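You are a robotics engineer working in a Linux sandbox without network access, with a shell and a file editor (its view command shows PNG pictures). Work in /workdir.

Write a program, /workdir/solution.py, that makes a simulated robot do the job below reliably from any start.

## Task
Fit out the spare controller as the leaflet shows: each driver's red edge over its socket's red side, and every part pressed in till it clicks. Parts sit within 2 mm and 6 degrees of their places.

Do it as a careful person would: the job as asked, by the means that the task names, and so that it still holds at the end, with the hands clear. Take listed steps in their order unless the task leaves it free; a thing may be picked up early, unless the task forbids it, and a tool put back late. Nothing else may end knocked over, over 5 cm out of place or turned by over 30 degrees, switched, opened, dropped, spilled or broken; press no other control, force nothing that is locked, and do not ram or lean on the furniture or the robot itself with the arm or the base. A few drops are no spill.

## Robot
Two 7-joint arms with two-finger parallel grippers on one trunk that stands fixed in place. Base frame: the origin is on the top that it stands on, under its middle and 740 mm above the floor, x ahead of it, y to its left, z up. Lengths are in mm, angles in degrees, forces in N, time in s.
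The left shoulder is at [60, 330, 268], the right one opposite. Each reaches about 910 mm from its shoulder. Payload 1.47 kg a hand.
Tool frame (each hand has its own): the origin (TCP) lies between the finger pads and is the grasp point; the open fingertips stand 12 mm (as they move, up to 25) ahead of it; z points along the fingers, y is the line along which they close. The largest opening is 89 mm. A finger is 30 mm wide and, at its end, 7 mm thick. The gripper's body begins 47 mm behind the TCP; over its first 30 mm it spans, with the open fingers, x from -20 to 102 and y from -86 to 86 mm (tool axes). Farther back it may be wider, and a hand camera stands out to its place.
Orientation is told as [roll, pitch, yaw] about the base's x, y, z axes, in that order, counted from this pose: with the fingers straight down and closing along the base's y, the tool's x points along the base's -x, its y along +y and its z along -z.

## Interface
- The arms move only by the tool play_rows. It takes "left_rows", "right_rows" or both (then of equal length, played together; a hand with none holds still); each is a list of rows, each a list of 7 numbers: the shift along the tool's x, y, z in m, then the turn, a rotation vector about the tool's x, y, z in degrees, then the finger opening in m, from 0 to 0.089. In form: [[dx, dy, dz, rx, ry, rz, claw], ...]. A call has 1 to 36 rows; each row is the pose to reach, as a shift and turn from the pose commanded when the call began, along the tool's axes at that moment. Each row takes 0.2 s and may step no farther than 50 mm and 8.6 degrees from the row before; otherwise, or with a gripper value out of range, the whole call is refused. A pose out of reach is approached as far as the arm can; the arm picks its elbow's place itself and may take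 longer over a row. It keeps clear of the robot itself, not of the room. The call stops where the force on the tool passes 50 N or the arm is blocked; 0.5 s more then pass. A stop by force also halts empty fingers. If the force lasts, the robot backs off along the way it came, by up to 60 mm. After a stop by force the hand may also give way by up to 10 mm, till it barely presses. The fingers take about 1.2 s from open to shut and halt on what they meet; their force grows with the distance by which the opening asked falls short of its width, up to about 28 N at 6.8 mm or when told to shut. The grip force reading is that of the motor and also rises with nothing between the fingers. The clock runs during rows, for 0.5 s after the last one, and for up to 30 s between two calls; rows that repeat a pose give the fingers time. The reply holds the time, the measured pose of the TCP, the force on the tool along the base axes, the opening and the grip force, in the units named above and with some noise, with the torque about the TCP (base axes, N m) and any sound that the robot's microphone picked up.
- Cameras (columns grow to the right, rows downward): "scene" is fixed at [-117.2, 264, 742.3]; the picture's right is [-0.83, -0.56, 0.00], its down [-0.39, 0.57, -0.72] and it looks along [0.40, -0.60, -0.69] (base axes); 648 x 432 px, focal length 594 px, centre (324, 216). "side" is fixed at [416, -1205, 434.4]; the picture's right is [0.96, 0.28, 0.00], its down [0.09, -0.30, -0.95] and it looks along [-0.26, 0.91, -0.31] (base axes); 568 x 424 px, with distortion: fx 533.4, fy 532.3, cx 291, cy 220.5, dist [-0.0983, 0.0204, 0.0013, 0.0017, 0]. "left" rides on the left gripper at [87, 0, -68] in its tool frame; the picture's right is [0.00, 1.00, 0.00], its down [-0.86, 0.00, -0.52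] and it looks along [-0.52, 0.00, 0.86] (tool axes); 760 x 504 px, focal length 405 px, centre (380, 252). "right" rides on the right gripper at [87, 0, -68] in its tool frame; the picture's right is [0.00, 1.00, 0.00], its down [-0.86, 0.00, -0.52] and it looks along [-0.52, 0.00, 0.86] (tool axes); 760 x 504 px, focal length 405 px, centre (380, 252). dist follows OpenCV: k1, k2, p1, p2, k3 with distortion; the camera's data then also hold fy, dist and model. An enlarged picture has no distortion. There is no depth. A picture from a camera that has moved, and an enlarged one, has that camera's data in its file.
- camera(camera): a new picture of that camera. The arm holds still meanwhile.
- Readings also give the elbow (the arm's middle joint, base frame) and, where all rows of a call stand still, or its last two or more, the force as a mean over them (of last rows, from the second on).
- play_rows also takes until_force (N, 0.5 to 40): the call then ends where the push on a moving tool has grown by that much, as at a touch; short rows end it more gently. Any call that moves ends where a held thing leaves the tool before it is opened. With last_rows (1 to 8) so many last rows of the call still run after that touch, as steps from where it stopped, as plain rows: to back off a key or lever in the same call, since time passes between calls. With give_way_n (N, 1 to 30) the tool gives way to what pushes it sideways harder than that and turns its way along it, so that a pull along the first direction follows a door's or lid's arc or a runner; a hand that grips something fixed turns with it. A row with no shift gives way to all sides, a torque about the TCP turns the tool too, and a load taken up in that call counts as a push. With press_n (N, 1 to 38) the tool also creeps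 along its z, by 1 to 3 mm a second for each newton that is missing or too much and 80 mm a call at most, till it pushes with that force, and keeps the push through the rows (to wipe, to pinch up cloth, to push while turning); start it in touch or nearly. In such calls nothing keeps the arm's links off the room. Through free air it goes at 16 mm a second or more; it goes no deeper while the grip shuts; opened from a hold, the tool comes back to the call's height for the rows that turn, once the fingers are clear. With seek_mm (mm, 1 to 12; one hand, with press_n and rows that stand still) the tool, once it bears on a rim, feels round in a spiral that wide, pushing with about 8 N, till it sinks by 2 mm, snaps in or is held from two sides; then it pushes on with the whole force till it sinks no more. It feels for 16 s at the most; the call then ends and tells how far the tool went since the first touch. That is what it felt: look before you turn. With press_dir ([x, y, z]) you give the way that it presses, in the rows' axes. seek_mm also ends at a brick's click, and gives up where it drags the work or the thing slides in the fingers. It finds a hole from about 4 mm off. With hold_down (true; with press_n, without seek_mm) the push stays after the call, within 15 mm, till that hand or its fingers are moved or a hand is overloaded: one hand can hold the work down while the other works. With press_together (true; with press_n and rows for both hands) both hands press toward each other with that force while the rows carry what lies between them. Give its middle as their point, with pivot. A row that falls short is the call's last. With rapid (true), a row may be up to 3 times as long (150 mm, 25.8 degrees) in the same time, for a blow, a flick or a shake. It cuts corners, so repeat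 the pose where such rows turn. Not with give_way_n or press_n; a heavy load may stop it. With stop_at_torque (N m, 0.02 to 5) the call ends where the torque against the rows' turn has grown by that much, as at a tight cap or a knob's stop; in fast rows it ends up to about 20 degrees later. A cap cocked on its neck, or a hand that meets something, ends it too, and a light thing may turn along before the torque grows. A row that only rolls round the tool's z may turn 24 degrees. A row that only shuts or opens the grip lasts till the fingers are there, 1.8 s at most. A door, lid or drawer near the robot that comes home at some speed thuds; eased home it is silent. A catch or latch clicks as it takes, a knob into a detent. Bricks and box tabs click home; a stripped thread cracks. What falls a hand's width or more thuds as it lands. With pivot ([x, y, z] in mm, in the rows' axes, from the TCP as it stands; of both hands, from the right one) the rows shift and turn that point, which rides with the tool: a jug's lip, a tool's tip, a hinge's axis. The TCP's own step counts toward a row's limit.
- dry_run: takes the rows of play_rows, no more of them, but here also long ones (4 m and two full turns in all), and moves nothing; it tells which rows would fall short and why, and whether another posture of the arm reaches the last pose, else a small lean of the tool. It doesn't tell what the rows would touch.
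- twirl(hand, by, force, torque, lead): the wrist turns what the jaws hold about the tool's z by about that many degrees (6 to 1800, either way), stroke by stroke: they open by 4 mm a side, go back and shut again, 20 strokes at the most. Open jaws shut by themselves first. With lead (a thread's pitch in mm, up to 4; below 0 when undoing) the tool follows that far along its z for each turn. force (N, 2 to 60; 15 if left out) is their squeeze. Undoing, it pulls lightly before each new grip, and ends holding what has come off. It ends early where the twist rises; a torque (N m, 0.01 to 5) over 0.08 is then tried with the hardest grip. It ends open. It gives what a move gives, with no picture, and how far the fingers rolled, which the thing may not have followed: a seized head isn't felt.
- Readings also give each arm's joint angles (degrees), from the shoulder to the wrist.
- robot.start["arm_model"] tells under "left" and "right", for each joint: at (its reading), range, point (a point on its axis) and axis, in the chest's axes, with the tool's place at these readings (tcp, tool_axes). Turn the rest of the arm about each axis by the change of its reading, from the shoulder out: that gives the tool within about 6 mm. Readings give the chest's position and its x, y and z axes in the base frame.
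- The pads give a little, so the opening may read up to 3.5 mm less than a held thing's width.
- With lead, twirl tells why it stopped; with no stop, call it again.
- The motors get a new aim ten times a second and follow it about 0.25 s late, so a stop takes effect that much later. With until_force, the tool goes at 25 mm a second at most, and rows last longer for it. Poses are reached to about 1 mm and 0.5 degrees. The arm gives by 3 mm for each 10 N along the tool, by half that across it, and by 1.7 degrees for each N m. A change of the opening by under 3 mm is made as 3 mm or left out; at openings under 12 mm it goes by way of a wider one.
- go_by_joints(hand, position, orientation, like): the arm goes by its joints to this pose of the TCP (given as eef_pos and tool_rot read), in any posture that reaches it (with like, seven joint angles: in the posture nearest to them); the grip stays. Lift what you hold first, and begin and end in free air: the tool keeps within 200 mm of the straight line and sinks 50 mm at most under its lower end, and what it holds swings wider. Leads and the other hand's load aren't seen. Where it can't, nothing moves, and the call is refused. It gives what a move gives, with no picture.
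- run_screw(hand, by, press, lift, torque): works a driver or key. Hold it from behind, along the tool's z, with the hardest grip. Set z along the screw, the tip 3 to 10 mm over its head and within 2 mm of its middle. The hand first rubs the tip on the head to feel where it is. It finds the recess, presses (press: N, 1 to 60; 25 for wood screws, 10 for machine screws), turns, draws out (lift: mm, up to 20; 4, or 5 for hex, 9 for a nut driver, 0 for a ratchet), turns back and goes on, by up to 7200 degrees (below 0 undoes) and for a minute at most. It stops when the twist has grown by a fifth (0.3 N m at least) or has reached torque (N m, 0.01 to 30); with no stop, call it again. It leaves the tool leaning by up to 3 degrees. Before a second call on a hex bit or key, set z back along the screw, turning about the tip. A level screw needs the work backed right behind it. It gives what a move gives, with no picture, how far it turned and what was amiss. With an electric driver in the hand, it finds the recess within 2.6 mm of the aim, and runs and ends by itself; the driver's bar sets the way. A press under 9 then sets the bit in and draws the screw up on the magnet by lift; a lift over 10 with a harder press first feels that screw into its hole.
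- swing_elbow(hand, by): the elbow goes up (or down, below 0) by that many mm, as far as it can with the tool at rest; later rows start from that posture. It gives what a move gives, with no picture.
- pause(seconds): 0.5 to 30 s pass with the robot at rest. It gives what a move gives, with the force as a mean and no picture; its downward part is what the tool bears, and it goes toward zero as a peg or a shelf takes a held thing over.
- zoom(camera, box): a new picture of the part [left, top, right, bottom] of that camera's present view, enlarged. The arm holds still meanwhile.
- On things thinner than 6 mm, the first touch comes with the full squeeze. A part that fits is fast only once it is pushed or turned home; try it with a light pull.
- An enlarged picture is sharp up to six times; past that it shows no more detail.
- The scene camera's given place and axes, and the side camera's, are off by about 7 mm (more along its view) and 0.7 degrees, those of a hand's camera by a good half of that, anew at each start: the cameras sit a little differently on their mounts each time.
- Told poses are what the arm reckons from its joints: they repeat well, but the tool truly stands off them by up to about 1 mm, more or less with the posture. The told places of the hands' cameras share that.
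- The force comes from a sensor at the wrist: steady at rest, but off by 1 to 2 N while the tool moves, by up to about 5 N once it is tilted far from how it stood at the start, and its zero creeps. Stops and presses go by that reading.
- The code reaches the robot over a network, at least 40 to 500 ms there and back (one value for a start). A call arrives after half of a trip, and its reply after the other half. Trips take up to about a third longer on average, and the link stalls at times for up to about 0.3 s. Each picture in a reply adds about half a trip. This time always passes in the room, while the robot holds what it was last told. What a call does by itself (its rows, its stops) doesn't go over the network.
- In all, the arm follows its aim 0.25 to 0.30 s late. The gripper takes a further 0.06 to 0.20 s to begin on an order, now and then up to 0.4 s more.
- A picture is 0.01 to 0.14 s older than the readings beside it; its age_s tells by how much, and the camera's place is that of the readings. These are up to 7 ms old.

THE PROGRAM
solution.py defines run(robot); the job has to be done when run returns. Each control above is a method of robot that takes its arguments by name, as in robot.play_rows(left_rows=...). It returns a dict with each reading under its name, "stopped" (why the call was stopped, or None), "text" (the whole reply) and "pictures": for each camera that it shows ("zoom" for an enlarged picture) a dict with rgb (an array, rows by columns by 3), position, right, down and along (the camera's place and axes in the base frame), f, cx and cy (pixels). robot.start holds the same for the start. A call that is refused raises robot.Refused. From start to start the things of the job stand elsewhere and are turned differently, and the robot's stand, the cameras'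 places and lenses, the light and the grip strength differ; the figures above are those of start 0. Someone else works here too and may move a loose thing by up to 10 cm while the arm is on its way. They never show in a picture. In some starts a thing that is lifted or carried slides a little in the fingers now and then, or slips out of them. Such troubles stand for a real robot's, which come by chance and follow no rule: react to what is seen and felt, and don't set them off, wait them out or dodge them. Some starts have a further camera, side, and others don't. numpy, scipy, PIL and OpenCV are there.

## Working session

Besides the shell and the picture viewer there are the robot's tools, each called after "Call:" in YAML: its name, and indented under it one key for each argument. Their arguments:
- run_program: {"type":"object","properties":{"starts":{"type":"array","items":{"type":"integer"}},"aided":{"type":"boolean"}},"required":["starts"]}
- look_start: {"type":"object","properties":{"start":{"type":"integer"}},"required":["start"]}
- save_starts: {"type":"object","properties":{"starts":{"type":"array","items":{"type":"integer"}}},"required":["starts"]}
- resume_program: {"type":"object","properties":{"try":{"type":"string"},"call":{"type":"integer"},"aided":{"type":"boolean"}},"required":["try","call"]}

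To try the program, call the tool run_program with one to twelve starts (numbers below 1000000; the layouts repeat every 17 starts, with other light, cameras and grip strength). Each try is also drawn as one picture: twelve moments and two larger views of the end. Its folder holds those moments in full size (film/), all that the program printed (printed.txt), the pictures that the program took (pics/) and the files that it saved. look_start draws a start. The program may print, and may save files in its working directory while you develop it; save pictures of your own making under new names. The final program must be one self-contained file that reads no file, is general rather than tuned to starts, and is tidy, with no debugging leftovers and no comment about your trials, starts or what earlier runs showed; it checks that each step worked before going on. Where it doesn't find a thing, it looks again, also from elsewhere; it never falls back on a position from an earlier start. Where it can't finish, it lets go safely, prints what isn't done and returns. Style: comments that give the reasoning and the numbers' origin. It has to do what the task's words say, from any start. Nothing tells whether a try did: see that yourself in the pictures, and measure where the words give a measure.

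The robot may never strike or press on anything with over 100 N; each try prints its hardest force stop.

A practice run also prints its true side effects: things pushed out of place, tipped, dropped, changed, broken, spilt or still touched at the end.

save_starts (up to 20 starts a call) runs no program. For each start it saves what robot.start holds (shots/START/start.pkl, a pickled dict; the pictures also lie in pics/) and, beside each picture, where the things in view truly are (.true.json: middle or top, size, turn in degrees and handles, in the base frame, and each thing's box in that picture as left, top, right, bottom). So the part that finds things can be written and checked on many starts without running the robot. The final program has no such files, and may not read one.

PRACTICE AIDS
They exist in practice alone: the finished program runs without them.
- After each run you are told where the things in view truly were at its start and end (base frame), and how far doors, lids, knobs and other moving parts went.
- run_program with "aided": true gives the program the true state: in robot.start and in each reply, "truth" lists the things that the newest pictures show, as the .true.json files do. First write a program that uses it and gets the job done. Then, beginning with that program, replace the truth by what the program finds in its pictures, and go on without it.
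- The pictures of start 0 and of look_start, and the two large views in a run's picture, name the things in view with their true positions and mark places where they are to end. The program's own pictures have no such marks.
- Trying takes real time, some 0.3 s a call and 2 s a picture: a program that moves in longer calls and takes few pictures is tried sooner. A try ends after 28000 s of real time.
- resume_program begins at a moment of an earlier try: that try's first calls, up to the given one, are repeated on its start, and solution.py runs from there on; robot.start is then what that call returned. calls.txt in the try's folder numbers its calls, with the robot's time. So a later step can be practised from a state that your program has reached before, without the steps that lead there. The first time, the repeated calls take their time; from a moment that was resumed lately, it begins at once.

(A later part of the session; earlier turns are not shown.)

Call:
run_program:
  starts: [200,201,202,203,204,205,206,207,208,209,210,211]

```text
start 200: the program ran to its end; ended at 435 s after 372 calls; force stops 0; side effects: none; picture: runs/043_start200/film.png
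truly, at the start (base frame, mm): blue stepper driver middle [266.0, -244.0, 16.0], turned -98.0 degrees; blue stepper driver middle [325.0, -202.0, 16.0], turned -98.0 degrees; blue stepper driver middle [369.0, -259.0, 16.0], turned -98.0 degrees; gold stepper driver middle [318.0, -251.0, 16.0], turned -98.0 degrees; gold stepper driver middle [273.0, -194.0, 16.0], turned -98.0 degrees; red fuse middle [280.0, -589.0, 15.0], turned -109.0 degrees; blue fuse middle [193.0, -559.0, 15.0], turned -109.0 degrees; yellow fuse middle [236.0, -574.0, 15.0], turned -109.0 degrees; bed relay middle [323.0, -604.0, 22.0], turned -109.0 degrees; fan bridge middle [377.0, -396.0, 22.0], turned -77.0 degrees; carriage leaflet middle [549.0, 88.0, 133.0], turned -90.0 degrees; thumb nut middle [266.0, 60.0, 41.0], turned -90.0 degrees; fuse stand middle [258.0, -582.0, 7.0], turned -109.0 degrees; carriage wheel middle [266.0, 60.0, 19.0], turned -90.0 degrees; thumb nut middle [266.0, 116.0, 41.0], turned -90.0 degrees; front plate middle [236.0, 88.0, 38.0], turned -90.0 degrees
truly, at the end (base frame, mm): blue stepper driver middle [277.0, -405.0, 26.0], turned -90.0 degrees; blue stepper driver middle [277.0, -347.0, 26.0], turned -91.0 degrees; blue stepper driver middle [277.0, -376.0, 26.0], turned -90.0 degrees; gold stepper driver middle [277.0, -463.0, 26.0], turned -90.0 degrees; gold stepper driver middle [277.0, -434.0, 26.0], turned -90.0 degrees; red fuse middle [221.0, -343.0, 24.0], turned -90.0 degrees; blue fuse middle [221.0, -381.0, 24.0], turned -90.0 degrees; yellow fuse middle [221.0, -419.0, 24.0], turned -90.0 degrees; bed relay middle [221.0, -459.0, 30.0], turned -90.0 degrees; fan bridge middle [277.0, -405.0, 36.0], turned -90.0 degrees; antistatic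 mat middle [321.0, -227.0, 2.0], turned -98.0 degrees; carriage wheel middle [230.0, -112.0, 17.0], turned -90.0 degrees; controller leaflet middle [557.0, -403.0, 133.0], turned -85.0 degrees; thumb nut middle [266.0, 116.0, 41.0], turned -90.0 degrees; wheel stand middle [230.0, -112.0, 9.0], turned -90.0 degrees; carriage leaflet middle [549.0, 88.0, 133.0], turned -90.0 degrees
All ten parts are pressed home.

start 201: the program ran to its end; ended at 529 s after 416 calls; force stops 0; side effects: none; picture: runs/043_start201/film.png
truly, at the start (base frame, mm): blue stepper driver middle [141.0, -159.0, 16.0], turned -82.0 degrees; blue stepper driver middle [185.0, -103.0, 16.0], turned -82.0 degrees; blue stepper driver middle [244.0, -145.0, 16.0], turned -82.0 degrees; gold stepper driver middle [192.0, -152.0, 16.0], turned -82.0 degrees; gold stepper driver middle [134.0, -110.0, 16.0], turned -82.0 degrees; red fuse middle [283.0, -516.0, 15.0], turned -115.0 degrees; blue fuse middle [199.0, -477.0, 15.0], turned -115.0 degrees; yellow fuse middle [241.0, -497.0, 15.0], turned -115.0 degrees; bed relay middle [325.0, -535.0, 22.0], turned -115.0 degrees; fan bridge middle [352.0, -299.0, 22.0], turned -92.0 degrees; carriage wheel middle [230.0, -12.0, 17.0], turned -90.0 degrees; wheel stand middle [230.0, -12.0, 9.0], turned -90.0 degrees; thumb nut middle [266.0, 160.0, 41.0], turned -90.0 degrees; carriage leaflet middle [549.0, 188.0, 133.0], turned -90.0 degrees; carriage wheel middle [266.0, 160.0, 19.0], turned -90.0 degrees; antistatic mat middle [189.0, -127.0, 2.0], turned -82.0 degrees
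truly, at the end (base frame, mm): blue stepper driver middle [277.0, -305.0, 26.0], turned -90.0 degrees; blue stepper driver middle [277.0, -247.0, 26.0], turned -90.0 degrees; blue stepper driver middle [277.0, -276.0, 26.0], turned -90.0 degrees; gold stepper driver middle [277.0, -334.0, 26.0], turned -89.0 degrees; gold stepper driver middle [277.0, -363.0, 26.0], turned -90.0 degrees; red fuse middle [221.0, -243.0, 24.0], turned -90.0 degrees; blue fuse middle [221.0, -281.0, 24.0], turned -90.0 degrees; yellow fuse middle [221.0, -319.0, 24.0], turned -90.0 degrees; bed relay middle [221.0, -359.0, 30.0], turned -90.0 degrees; fan bridge middle [277.0, -305.0, 36.0], turned -90.0 degrees; thumb nut middle [266.0, 216.0, 41.0], turned -90.0 degrees; fuse stand middle [262.0, -506.0, 7.0], turned -115.0 degrees; carriage leaflet middle [549.0, 188.0, 133.0], turned -90.0 degrees; thumb nut middle [266.0, 160.0, 41.0], turned -90.0 degrees; front plate middle [236.0, 188.0, 38.0], turned -90.0 degrees; controller leaflet middle [558.0, -315.0, 133.0], turned -74.0 degrees
All ten parts are pressed home.

start 202: the program ran to its end; ended at 501 s after 394 calls; force stops 0; side effects: none; picture: runs/043_start202/film.png
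truly, at the start (base frame, mm): blue stepper driver middle [177.0, -263.0, 16.0], turned -97.0 degrees; blue stepper driver middle [235.0, -219.0, 16.0], turned -97.0 degrees; blue stepper driver middle [280.0, -275.0, 16.0], turned -97.0 degrees; gold stepper driver middle [229.0, -269.0, 16.0], turned -97.0 degrees; gold stepper driver middle [183.0, -213.0, 16.0], turned -97.0 degrees; red fuse middle [203.0, -611.0, 15.0], turned -98.0 degrees; blue fuse middle [112.0, -598.0, 15.0], turned -98.0 degrees; yellow fuse middle [157.0, -605.0, 15.0], turned -98.0 degrees; bed relay middle [248.0, -618.0, 22.0], turned -98.0 degrees; fan bridge middle [347.0, -493.0, 22.0], turned -107.0 degrees; carriage leaflet middle [549.0, 88.0, 133.0], turned -90.0 degrees; thumb nut middle [266.0, 60.0, 41.0], turned -90.0 degrees; carriage wheel middle [230.0, -112.0, 17.0], turned -90.0 degrees; carriage wheel middle [266.0, 60.0, 19.0], turned -90.0 degrees; wheel stand middle [230.0, -112.0, 9.0], turned -90.0 degrees; fuse stand middle [180.0, -608.0, 7.0], turned -98.0 degrees
truly, at the end (base frame, mm): blue stepper driver middle [277.0, -405.0, 26.0], turned -90.0 degrees; blue stepper driver middle [277.0, -347.0, 26.0], turned -90.0 degrees; blue stepper driver middle [277.0, -376.0, 26.0], turned -90.0 degrees; gold stepper driver middle [277.0, -463.0, 26.0], turned -90.0 degrees; gold stepper driver middle [277.0, -434.0, 26.0], turned -90.0 degrees; red fuse middle [221.0, -343.0, 24.0], turned -90.0 degrees; blue fuse middle [221.0, -381.0, 24.0], turned -90.0 degrees; yellow fuse middle [221.0, -419.0, 24.0], turned -90.0 degrees; bed relay middle [221.0, -459.0, 30.0], turned -90.0 degrees; fan bridge middle [277.0, -405.0, 36.0], turned -90.0 degrees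; antistatic mat middle [232.0, -244.0, 2.0], turned -97.0 degrees; carriage wheel middle [230.0, -112.0, 17.0], turned -90.0 degrees; controller leaflet middle [531.0, -477.0, 133.0], turned -97.0 degrees; thumb nut middle [266.0, 116.0, 41.0], turned -90.0 degrees; wheel stand middle [230.0, -112.0, 9.0], turned -90.0 degrees; carriage leaflet middle [549.0, 88.0, 133.0], turned -90.0 degrees
All ten parts are pressed home.

start 203: the program ran to its end; ended at 680 s after 508 calls; force stops 1, the hardest at 50 N; side effects: none; picture: runs/043_start203/film.png
truly, at the start (base frame, mm): blue stepper driver middle [138.0, -142.0, 16.0], turned -100.0 degrees; blue stepper driver middle [198.0, -102.0, 16.0], turned -100.0 degrees; blue stepper driver middle [241.0, -160.0, 16.0], turned -100.0 degrees; gold stepper driver middle [189.0, -151.0, 16.0], turned -100.0 degrees; gold stepper driver middle [147.0, -93.0, 16.0], turned -100.0 degrees; red fuse middle [313.0, -465.0, 15.0], turned -70.0 degrees; blue fuse middle [226.0, -497.0, 15.0], turned -70.0 degrees; yellow fuse middle [270.0, -481.0, 15.0], turned -70.0 degrees; bed relay middle [356.0, -450.0, 22.0], turned -70.0 degrees; fan bridge middle [358.0, -294.0, 22.0], turned -79.0 degrees; controller leaflet middle [561.0, -298.0, 133.0], turned -85.0 degrees; carriage wheel middle [230.0, -12.0, 17.0], turned -90.0 degrees; carriage leaflet middle [549.0, 188.0, 133.0], turned -90.0 degrees; wheel stand middle [230.0, -12.0, 9.0], turned -90.0 degrees; antistatic mat middle [194.0, -127.0, 2.0], turned -100.0 degrees; thumb nut middle [266.0, 160.0, 41.0], turned -90.0 degrees
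truly, at the end (base frame, mm): blue stepper driver middle [277.0, -305.0, 26.0], turned -90.0 degrees; blue stepper driver middle [277.0, -247.0, 26.0], turned -90.0 degrees; blue stepper driver middle [277.0, -276.0, 26.0], turned -90.0 degrees; gold stepper driver middle [277.0, -334.0, 26.0], turned -90.0 degrees; gold stepper driver middle [277.0, -363.0, 26.0], turned -90.0 degrees; red fuse middle [221.0, -243.0, 24.0], turned -90.0 degrees; blue fuse middle [221.0, -281.0, 24.0], turned -90.0 degrees; yellow fuse middle [221.0, -319.0, 24.0], turned -90.0 degrees; bed relay middle [221.0, -359.0, 30.0], turned -90.0 degrees; fan bridge middle [277.0, -305.0, 36.0], turned -90.0 degrees; thumb nut middle [266.0, 216.0, 41.0], turned -90.0 degrees; fuse stand middle [291.0, -473.0, 7.0], turned -70.0 degrees; carriage leaflet middle [549.0, 188.0, 133.0], turned -90.0 degrees; thumb nut middle [266.0, 160.0, 41.0], turned -90.0 degrees; front plate middle [236.0, 188.0, 38.0], turned -90.0 degrees; thumb nut middle [205.0, 188.0, 41.0], turned -90.0 degrees
blue driver in socket Y: it slipped out of the fingers
All ten parts are pressed home.

start 204: the program ran to its end; ended at 456 s after 385 calls; force stops 0; side effects: none; picture: runs/043_start204/film.png
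truly, at the start (base frame, mm): blue stepper driver middle [137.0, -131.0, 16.0], turned -90.0 degrees; blue stepper driver middle [188.0, -80.0, 16.0], turned -90.0 degrees; blue stepper driver middle [241.0, -130.0, 16.0], turned -90.0 degrees; gold stepper driver middle [189.0, -130.0, 16.0], turned -90.0 degrees; gold stepper driver middle [136.0, -81.0, 16.0], turned -90.0 degrees; red fuse middle [283.0, -473.0, 15.0], turned -108.0 degrees; blue fuse middle [195.0, -444.0, 15.0], turned -108.0 degrees; yellow fuse middle [239.0, -458.0, 15.0], turned -108.0 degrees; bed relay middle [326.0, -487.0, 22.0], turned -108.0 degrees; fan bridge middle [391.0, -396.0, 22.0], turned -91.0 degrees; carriage wheel middle [230.0, -12.0, 17.0], turned -90.0 degrees; wheel stand middle [230.0, -12.0, 9.0], turned -90.0 degrees; thumb nut middle [266.0, 160.0, 41.0], turned -90.0 degrees; carriage leaflet middle [549.0, 188.0, 133.0], turned -90.0 degrees; antistatic mat middle [188.0, -105.0, 2.0], turned -90.0 degrees; carriage wheel middle [266.0, 160.0, 19.0], turned -90.0 degrees
truly, at the end (base frame, mm): blue stepper driver middle [277.0, -305.0, 26.0], turned -90.0 degrees; blue stepper driver middle [277.0, -276.0, 26.0], turned -90.0 degrees; blue stepper driver middle [277.0, -247.0, 26.0], turned -90.0 degrees; gold stepper driver middle [277.0, -334.0, 26.0], turned -90.0 degrees; gold stepper driver middle [277.0, -363.0, 26.0], turned -90.0 degrees; red fuse middle [221.0, -243.0, 24.0], turned -90.0 degrees; blue fuse middle [221.0, -281.0, 24.0], turned -90.0 degrees; yellow fuse middle [221.0, -319.0, 24.0], turned -90.0 degrees; bed relay middle [221.0, -359.0, 30.0], turned -90.0 degrees; fan bridge middle [277.0, -305.0, 36.0], turned -90.0 degrees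; fuse stand middle [261.0, -466.0, 7.0], turned -108.0 degrees; thumb nut middle [266.0, 216.0, 41.0], turned -90.0 degrees; carriage leaflet middle [549.0, 188.0, 133.0], turned -90.0 degrees; thumb nut middle [266.0, 160.0, 41.0], turned -90.0 degrees; front plate middle [236.0, 188.0, 38.0], turned -90.0 degrees; thumb nut middle [205.0, 188.0, 41.0], turned -90.0 degrees
All ten parts are pressed home.

start 205: the program ran to its end; ended at 592 s after 368 calls; force stops 0; side effects: none; picture: runs/043_start205/film.png
truly, at the start (base frame, mm): blue stepper driver middle [232.0, -239.0, 16.0], turned -86.0 degrees; blue stepper driver middle [281.0, -186.0, 16.0], turned -86.0 degrees; blue stepper driver middle [336.0, -232.0, 16.0], turned -86.0 degrees; gold stepper driver middle [284.0, -236.0, 16.0], turned -86.0 degrees; gold stepper driver middle [229.0, -190.0, 16.0], turned -86.0 degrees; red fuse middle [375.0, -568.0, 15.0], turned -73.0 degrees; blue fuse middle [287.0, -595.0, 15.0], turned -73.0 degrees; yellow fuse middle [331.0, -582.0, 15.0], turned -73.0 degrees; bed relay middle [419.0, -555.0, 22.0], turned -73.0 degrees; fan bridge middle [377.0, -378.0, 22.0], turned -60.0 degrees; carriage leaflet middle [549.0, 88.0, 133.0], turned -90.0 degrees; thumb nut middle [266.0, 60.0, 41.0], turned -90.0 degrees; carriage wheel middle [266.0, 60.0, 19.0], turned -90.0 degrees; carriage wheel middle [230.0, -112.0, 17.0], turned -90.0 degrees; wheel stand middle [230.0, -112.0, 9.0], turned -90.0 degrees; fuse stand middle [353.0, -575.0, 7.0], turned -73.0 degrees
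truly, at the end (base frame, mm): blue stepper driver middle [277.0, -405.0, 26.0], turned -90.0 degrees; blue stepper driver middle [277.0, -376.0, 26.0], turned -90.0 degrees; blue stepper driver middle [277.0, -347.0, 26.0], turned -90.0 degrees; gold stepper driver middle [277.0, -434.0, 26.0], turned -90.0 degrees; gold stepper driver middle [277.0, -463.0, 26.0], turned -90.0 degrees; red fuse middle [221.0, -343.0, 24.0], turned -90.0 degrees; blue fuse middle [221.0, -381.0, 24.0], turned -90.0 degrees; yellow fuse middle [221.0, -419.0, 24.0], turned -90.0 degrees; bed relay middle [221.0, -459.0, 30.0], turned -90.0 degrees; fan bridge middle [277.0, -405.0, 36.0], turned -90.0 degrees; antistatic mat middle [282.0, -211.0, 2.0], turned -86.0 degrees; carriage wheel middle [230.0, -112.0, 17.0], turned -90.0 degrees; wheel stand middle [230.0, -112.0, 9.0], turned -90.0 degrees; controller leaflet middle [588.0, -387.0, 133.0], turned -95.0 degrees; carriage leaflet middle [549.0, 88.0, 133.0], turned -90.0 degrees; fuse stand middle [353.0, -575.0, 7.0], turned -73.0 degrees
All ten parts are pressed home.

start 206: the program ran to its end; ended at 454 s after 371 calls; force stops 0; side effects: none; picture: runs/043_start206/film.png
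truly, at the start (base frame, mm): blue stepper driver middle [180.0, -239.0, 16.0], turned -96.0 degrees; blue stepper driver middle [238.0, -195.0, 16.0], turned -96.0 degrees; blue stepper driver middle [284.0, -251.0, 16.0], turned -96.0 degrees; gold stepper driver middle [232.0, -245.0, 16.0], turned -96.0 degrees; gold stepper driver middle [186.0, -190.0, 16.0], turned -96.0 degrees; red fuse middle [303.0, -584.0, 15.0], turned -113.0 degrees; blue fuse middle [219.0, -548.0, 15.0], turned -113.0 degrees; yellow fuse middle [261.0, -566.0, 15.0], turned -113.0 degrees; bed relay middle [346.0, -602.0, 22.0], turned -113.0 degrees; fan bridge middle [369.0, -406.0, 22.0], turned -87.0 degrees; carriage leaflet middle [549.0, 88.0, 133.0], turned -90.0 degrees; thumb nut middle [266.0, 60.0, 41.0], turned -90.0 degrees; carriage wheel middle [230.0, -112.0, 17.0], turned -90.0 degrees; carriage wheel middle [266.0, 60.0, 19.0], turned -90.0 degrees; thumb nut middle [266.0, 116.0, 41.0], turned -90.0 degrees; fuse stand middle [282.0, -575.0, 7.0], turned -113.0 degrees
truly, at the end (base frame, mm): blue stepper driver middle [277.0, -405.0, 26.0], turned -90.0 degrees; blue stepper driver middle [277.0, -347.0, 26.0], turned -90.0 degrees; blue stepper driver middle [277.0, -376.0, 26.0], turned -90.0 degrees; gold stepper driver middle [277.0, -434.0, 26.0], turned -90.0 degrees; gold stepper driver middle [277.0, -463.0, 26.0], turned -90.0 degrees; red fuse middle [221.0, -343.0, 24.0], turned -90.0 degrees; blue fuse middle [221.0, -381.0, 24.0], turned -90.0 degrees; yellow fuse middle [221.0, -419.0, 24.0], turned -90.0 degrees; bed relay middle [221.0, -459.0, 30.0], turned -90.0 degrees; fan bridge middle [277.0, -405.0, 36.0], turned -90.0 degrees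; antistatic mat middle [235.0, -220.0, 2.0], turned -96.0 degrees; controller leaflet middle [538.0, -379.0, 133.0], turned -82.0 degrees; carriage wheel middle [230.0, -112.0, 17.0], turned -90.0 degrees; thumb nut middle [266.0, 116.0, 41.0], turned -90.0 degrees; wheel stand middle [230.0, -112.0, 9.0], turned -90.0 degrees; fuse stand middle [282.0, -576.0, 7.0], turned -113.0 degrees
All ten parts are pressed home.

start 207: the program ran to its end; ended at 584 s after 478 calls; force stops 0; side effects: none; picture: runs/043_start207/film.png
truly, at the start (base frame, mm): blue stepper driver middle [241.0, -240.0, 16.0], turned -100.0 degrees; blue stepper driver middle [301.0, -199.0, 16.0], turned -100.0 degrees; blue stepper driver middle [343.0, -258.0, 16.0], turned -100.0 degrees; gold stepper driver middle [292.0, -249.0, 16.0], turned -100.0 degrees; gold stepper driver middle [250.0, -190.0, 16.0], turned -100.0 degrees; red fuse middle [171.0, -607.0, 15.0], turned -104.0 degrees; blue fuse middle [81.0, -584.0, 15.0], turned -104.0 degrees; yellow fuse middle [126.0, -596.0, 15.0], turned -104.0 degrees; bed relay middle [215.0, -618.0, 22.0], turned -104.0 degrees; fan bridge middle [314.0, -430.0, 22.0], turned -108.0 degrees; carriage leaflet middle [549.0, 88.0, 133.0], turned -90.0 degrees; fuse stand middle [148.0, -601.0, 7.0], turned -104.0 degrees; thumb nut middle [266.0, 60.0, 41.0], turned -90.0 degrees; thumb nut middle [266.0, 116.0, 41.0], turned -90.0 degrees; carriage wheel middle [266.0, 60.0, 19.0], turned -90.0 degrees; front plate middle [236.0, 88.0, 38.0], turned -90.0 degrees
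truly, at the end (base frame, mm): blue stepper driver middle [277.0, -405.0, 26.0], turned -90.0 degrees; blue stepper driver middle [277.0, -376.0, 26.0], turned -90.0 degrees; blue stepper driver middle [277.0, -347.0, 26.0], turned -90.0 degrees; gold stepper driver middle [277.0, -463.0, 26.0], turned -90.0 degrees; gold stepper driver middle [277.0, -434.0, 26.0], turned -90.0 degrees; red fuse middle [221.0, -343.0, 24.0], turned -90.0 degrees; blue fuse middle [221.0, -381.0, 24.0], turned -90.0 degrees; yellow fuse middle [221.0, -419.0, 24.0], turned -90.0 degrees; bed relay middle [221.0, -459.0, 30.0], turned -90.0 degrees; fan bridge middle [277.0, -405.0, 36.0], turned -90.0 degrees; antistatic mat middle [296.0, -224.0, 2.0], turned -100.0 degrees; carriage wheel middle [230.0, -112.0, 17.0], turned -90.0 degrees; controller leaflet middle [534.0, -458.0, 133.0], turned -99.0 degrees; thumb nut middle [266.0, 116.0, 41.0], turned -90.0 degrees; wheel stand middle [230.0, -112.0, 9.0], turned -90.0 degrees; carriage leaflet middle [549.0, 88.0, 133.0], turned -90.0 degrees
blue driver in socket X: the fingers met something on their way down
All ten parts are pressed home.

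start 208: the program ran to its end; ended at 588 s after 403 calls; force stops 0; side effects: none; picture: runs/043_start208/film.png
truly, at the start (base frame, mm): blue stepper driver middle [193.0, -248.0, 16.0], turned -95.0 degrees; blue stepper driver middle [250.0, -202.0, 16.0], turned -95.0 degrees; blue stepper driver middle [297.0, -257.0, 16.0], turned -95.0 degrees; gold stepper driver middle [245.0, -252.0, 16.0], turned -95.0 degrees; gold stepper driver middle [198.0, -198.0, 16.0], turned -95.0 degrees; red fuse middle [336.0, -573.0, 15.0], turned -92.0 degrees; blue fuse middle [244.0, -569.0, 15.0], turned -92.0 degrees; yellow fuse middle [290.0, -571.0, 15.0], turned -92.0 degrees; bed relay middle [382.0, -574.0, 22.0], turned -92.0 degrees; fan bridge middle [375.0, -411.0, 22.0], turned -99.0 degrees; carriage leaflet middle [549.0, 88.0, 133.0], turned -90.0 degrees; thumb nut middle [266.0, 60.0, 41.0], turned -90.0 degrees; carriage wheel middle [266.0, 60.0, 19.0], turned -90.0 degrees; carriage wheel middle [230.0, -112.0, 17.0], turned -90.0 degrees; thumb nut middle [266.0, 116.0, 41.0], turned -90.0 degrees; wheel stand middle [230.0, -112.0, 9.0], turned -90.0 degrees
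truly, at the end (base frame, mm): blue stepper driver middle [277.0, -405.0, 26.0], turned -90.0 degrees; blue stepper driver middle [277.0, -347.0, 26.0], turned -90.0 degrees; blue stepper driver middle [277.0, -376.0, 26.0], turned -90.0 degrees; gold stepper driver middle [277.0, -463.0, 26.0], turned -90.0 degrees; gold stepper driver middle [277.0, -434.0, 26.0], turned -90.0 degrees; red fuse middle [221.0, -343.0, 24.0], turned -90.0 degrees; blue fuse middle [221.0, -381.0, 24.0], turned -90.0 degrees; yellow fuse middle [221.0, -419.0, 24.0], turned -90.0 degrees; bed relay middle [221.0, -459.0, 30.0], turned -90.0 degrees; fan bridge middle [277.0, -405.0, 36.0], turned -90.0 degrees; antistatic mat middle [247.0, -227.0, 2.0], turned -95.0 degrees; carriage wheel middle [230.0, -112.0, 17.0], turned -90.0 degrees; thumb nut middle [266.0, 116.0, 41.0], turned -90.0 degrees; controller leaflet middle [547.0, -455.0, 133.0], turned -90.0 degrees; wheel stand middle [230.0, -112.0, 9.0], turned -90.0 degrees; fuse stand middle [313.0, -571.0, 7.0], turned -92.0 degrees
All ten parts are pressed home.

start 209: the program ran to its end; ended at 573 s after 463 calls; force stops 0; side effects: none; picture: runs/043_start209/film.png
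truly, at the start (base frame, mm): blue stepper driver middle [134.0, -230.0, 16.0], turned -101.0 degrees; blue stepper driver middle [194.0, -191.0, 16.0], turned -101.0 degrees; blue stepper driver middle [236.0, -250.0, 16.0], turned -101.0 degrees; gold stepper driver middle [185.0, -240.0, 16.0], turned -101.0 degrees; gold stepper driver middle [143.0, -181.0, 16.0], turned -101.0 degrees; red fuse middle [234.0, -578.0, 15.0], turned -86.0 degrees; blue fuse middle [142.0, -585.0, 15.0], turned -86.0 degrees; yellow fuse middle [188.0, -582.0, 15.0], turned -86.0 degrees; bed relay middle [280.0, -575.0, 22.0], turned -86.0 degrees; fan bridge middle [342.0, -405.0, 22.0], turned -90.0 degrees; carriage leaflet middle [549.0, 88.0, 133.0], turned -90.0 degrees; thumb nut middle [266.0, 60.0, 41.0], turned -90.0 degrees; carriage wheel middle [266.0, 60.0, 19.0], turned -90.0 degrees; thumb nut middle [266.0, 116.0, 41.0], turned -90.0 degrees; front plate middle [236.0, 88.0, 38.0], turned -90.0 degrees; carriage wheel middle [230.0, -112.0, 17.0], turned -90.0 degrees
truly, at the end (base frame, mm): blue stepper driver middle [277.0, -405.0, 26.0], turned -90.0 degrees; blue stepper driver middle [277.0, -347.0, 26.0], turned -90.0 degrees; blue stepper driver middle [277.0, -376.0, 26.0], turned -90.0 degrees; gold stepper driver middle [277.0, -463.0, 26.0], turned -90.0 degrees; gold stepper driver middle [277.0, -434.0, 26.0], turned -90.0 degrees; red fuse middle [221.0, -343.0, 24.0], turned -90.0 degrees; blue fuse middle [221.0, -381.0, 24.0], turned -90.0 degrees; yellow fuse middle [221.0, -419.0, 24.0], turned -90.0 degrees; bed relay middle [221.0, -459.0, 30.0], turned -90.0 degrees; fan bridge middle [277.0, -405.0, 36.0], turned -90.0 degrees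; antistatic mat middle [190.0, -216.0, 2.0], turned -101.0 degrees; controller leaflet middle [512.0, -480.0, 133.0], turned -92.0 degrees; carriage wheel middle [230.0, -112.0, 17.0], turned -90.0 degrees; thumb nut middle [266.0, 116.0, 41.0], turned -90.0 degrees; wheel stand middle [230.0, -112.0, 9.0], turned -90.0 degrees; carriage leaflet middle [549.0, 88.0, 133.0], turned -90.0 degrees
blue driver in socket Y: it is no longer where it was seen
All ten parts are pressed home.

start 210: the program ran to its end; ended at 428 s after 366 calls; force stops 0; side effects: none; picture: runs/043_start210/film.png
truly, at the start (base frame, mm): blue stepper driver middle [284.0, -258.0, 16.0], turned -91.0 degrees; blue stepper driver middle [337.0, -209.0, 16.0], turned -91.0 degrees; blue stepper driver middle [388.0, -260.0, 16.0], turned -91.0 degrees; gold stepper driver middle [336.0, -259.0, 16.0], turned -91.0 degrees; gold stepper driver middle [285.0, -208.0, 16.0], turned -91.0 degrees; red fuse middle [207.0, -599.0, 15.0], turned -91.0 degrees; blue fuse middle [115.0, -597.0, 15.0], turned -91.0 degrees; yellow fuse middle [161.0, -598.0, 15.0], turned -91.0 degrees; bed relay middle [253.0, -600.0, 22.0], turned -91.0 degrees; fan bridge middle [366.0, -442.0, 22.0], turned -121.0 degrees; carriage leaflet middle [549.0, 88.0, 133.0], turned -90.0 degrees; thumb nut middle [266.0, 60.0, 41.0], turned -90.0 degrees; carriage wheel middle [266.0, 60.0, 19.0], turned -90.0 degrees; carriage wheel middle [230.0, -112.0, 17.0], turned -90.0 degrees; thumb nut middle [266.0, 116.0, 41.0], turned -90.0 degrees; front plate middle [236.0, 88.0, 38.0], turned -90.0 degrees
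truly, at the end (base frame, mm): blue stepper driver middle [277.0, -405.0, 26.0], turned -90.0 degrees; blue stepper driver middle [277.0, -376.0, 26.0], turned -90.0 degrees; blue stepper driver middle [277.0, -347.0, 26.0], turned -90.0 degrees; gold stepper driver middle [277.0, -463.0, 26.0], turned -90.0 degrees; gold stepper driver middle [277.0, -434.0, 26.0], turned -90.0 degrees; red fuse middle [221.0, -343.0, 24.0], turned -90.0 degrees; blue fuse middle [221.0, -381.0, 24.0], turned -90.0 degrees; yellow fuse middle [221.0, -419.0, 24.0], turned -90.0 degrees; bed relay middle [221.0, -459.0, 30.0], turned -90.0 degrees; fan bridge middle [277.0, -405.0, 36.0], turned -90.0 degrees; antistatic mat middle [337.0, -234.0, 2.0], turned -91.0 degrees; carriage wheel middle [230.0, -112.0, 17.0], turned -90.0 degrees; thumb nut middle [266.0, 116.0, 41.0], turned -90.0 degrees; wheel stand middle [230.0, -112.0, 9.0], turned -90.0 degrees; carriage leaflet middle [549.0, 88.0, 133.0], turned -90.0 degrees; carriage wheel middle [266.0, 116.0, 19.0], turned -90.0 degrees
All ten parts are pressed home.

start 211: the program ran to its end; ended at 436 s after 369 calls; force stops 0; side effects: none; picture: runs/043_start211/film.png
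truly, at the start (base frame, mm): blue stepper driver middle [180.0, -141.0, 16.0], turned -101.0 degrees; blue stepper driver middle [240.0, -102.0, 16.0], turned -101.0 degrees; blue stepper driver middle [282.0, -161.0, 16.0], turned -101.0 degrees; gold stepper driver middle [231.0, -151.0, 16.0], turned -101.0 degrees; gold stepper driver middle [189.0, -92.0, 16.0], turned -101.0 degrees; red fuse middle [307.0, -525.0, 15.0], turned -114.0 degrees; blue fuse middle [223.0, -487.0, 15.0], turned -114.0 degrees; yellow fuse middle [265.0, -506.0, 15.0], turned -114.0 degrees; bed relay middle [349.0, -544.0, 22.0], turned -114.0 degrees; fan bridge middle [331.0, -320.0, 22.0], turned -88.0 degrees; carriage leaflet middle [549.0, 188.0, 133.0], turned -90.0 degrees; carriage wheel middle [230.0, -12.0, 17.0], turned -90.0 degrees; wheel stand middle [230.0, -12.0, 9.0], turned -90.0 degrees; antistatic mat middle [236.0, -127.0, 2.0], turned -101.0 degrees; thumb nut middle [266.0, 160.0, 41.0], turned -90.0 degrees; carriage wheel middle [266.0, 160.0, 19.0], turned -90.0 degrees
truly, at the end (base frame, mm): blue stepper driver middle [277.0, -305.0, 26.0], turned -90.0 degrees; blue stepper driver middle [277.0, -276.0, 26.0], turned -90.0 degrees; blue stepper driver middle [277.0, -247.0, 26.0], turned -90.0 degrees; gold stepper driver middle [277.0, -334.0, 26.0], turned -90.0 degrees; gold stepper driver middle [277.0, -363.0, 26.0], turned -90.0 degrees; red fuse middle [221.0, -243.0, 24.0], turned -90.0 degrees; blue fuse middle [221.0, -281.0, 24.0], turned -90.0 degrees; yellow fuse middle [221.0, -319.0, 24.0], turned -90.0 degrees; bed relay middle [221.0, -359.0, 30.0], turned -90.0 degrees; fan bridge middle [277.0, -305.0, 36.0], turned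 -90.0 degrees; thumb nut middle [266.0, 216.0, 41.0], turned -90.0 degrees; controller leaflet middle [531.0, -364.0, 133.0], turned -85.0 degrees; carriage leaflet middle [549.0, 188.0, 133.0], turned -90.0 degrees; thumb nut middle [266.0, 160.0, 41.0], turned -90.0 degrees; fuse stand middle [286.0, -515.0, 7.0], turned -114.0 degrees; front plate middle [236.0, 188.0, 38.0], turned -90.0 degrees
All ten parts are pressed home.
```

```bash
cd /workdir && md5sum solution.py old/solution_clean1.py && wc -l solution.py && ls runs | tail -20 && ls runs/043_start203 && cat runs/043_start203/printed.txt && wc -l runs/043_start203/calls.txt && grep -n -i -E "stop|force" runs/043_start203/calls.txt | cut -c1-220 | head -20
```

```text
8ee0d30435a1b5cb392dda2269a6b9a2  solution.py
8ee0d30435a1b5cb392dda2269a6b9a2  old/solution_clean1.py
1825 solution.py
042_start62
042_start63
042_start64
042_start66
042_start67
042_start68
042_start69
042_start70
043_start200
043_start201
043_start202
043_start203
043_start204
043_start205
043_start206
043_start207
043_start208
043_start209
043_start210
043_start211
calls.txt
film
film.png
pics
printed.txt
solution.py
blue driver in socket Y: it slipped out of the fingers
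All ten parts are pressed home.
507 runs/043_start203/calls.txt
```

```bash
cd /workdir; head -5 runs/043_start203/calls.txt | cut -c1-250; awk '{print $3,$4}' runs/043_start203/calls.txt | sort | uniq -c | sort -rn | head; ls runs/043_start203/film; ls runs/043_start203/pics | head -60 | tr '\n' ' '
```

```text
1 3.8 s play_rows
2 7.1 s play_rows
3 13.9 s go_by_joints
4 14.7 s play_rows
5 14.8 s dry_run
    376 s play_rows
     73 s zoom
     50 s dry_run
      4 s go_by_joints
      4 s camera
00_0s.png
01_33s.png
02_59s.png
03_88s.png
04_113s.png
05_162s.png
06_223s.png
07_281s.png
08_349s.png
09_456s.png
10_562s.png
11_680s.png
000_left.json 000_left.png 000_right.json 000_right.png 000_scene.json 000_scene.png 000_side.json 000_side.png 009_right.json 009_right.png 014_right.json 014_right.png 015_zoom.json 015_zoom.png 020_right.json 020_right.png 021_zoom.json 021_zoom.png 022_zoom.json 022_zoom.png 024_zoom.json 024_zoom.png 025_zoom.json 025_zoom.png 026_zoom.json 026_zoom.png 027_zoom.json 027_zoom.png 029_zoom.json 029_zoom.png 030_zoom.json 030_zoom.png 031_zoom.json 031_zoom.png 032_zoom.json 032_zoom.png 037_zoom.json 037_zoom.png 045_zoom.json 045_zoom.png 050_zoom.json 050_zoom.png 062_zoom.json 062_zoom.png 067_zoom.json 067_zoom.png 083_zoom.json 083_zoom.png 088_zoom.json 088_zoom.png 102_zoom.json 102_zoom.png 105_zoom.json 105_zoom.png 109_zoom.json 109_zoom.png 114_right.json 114_right.png 118_zoom.json 118_zoom.png 
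```

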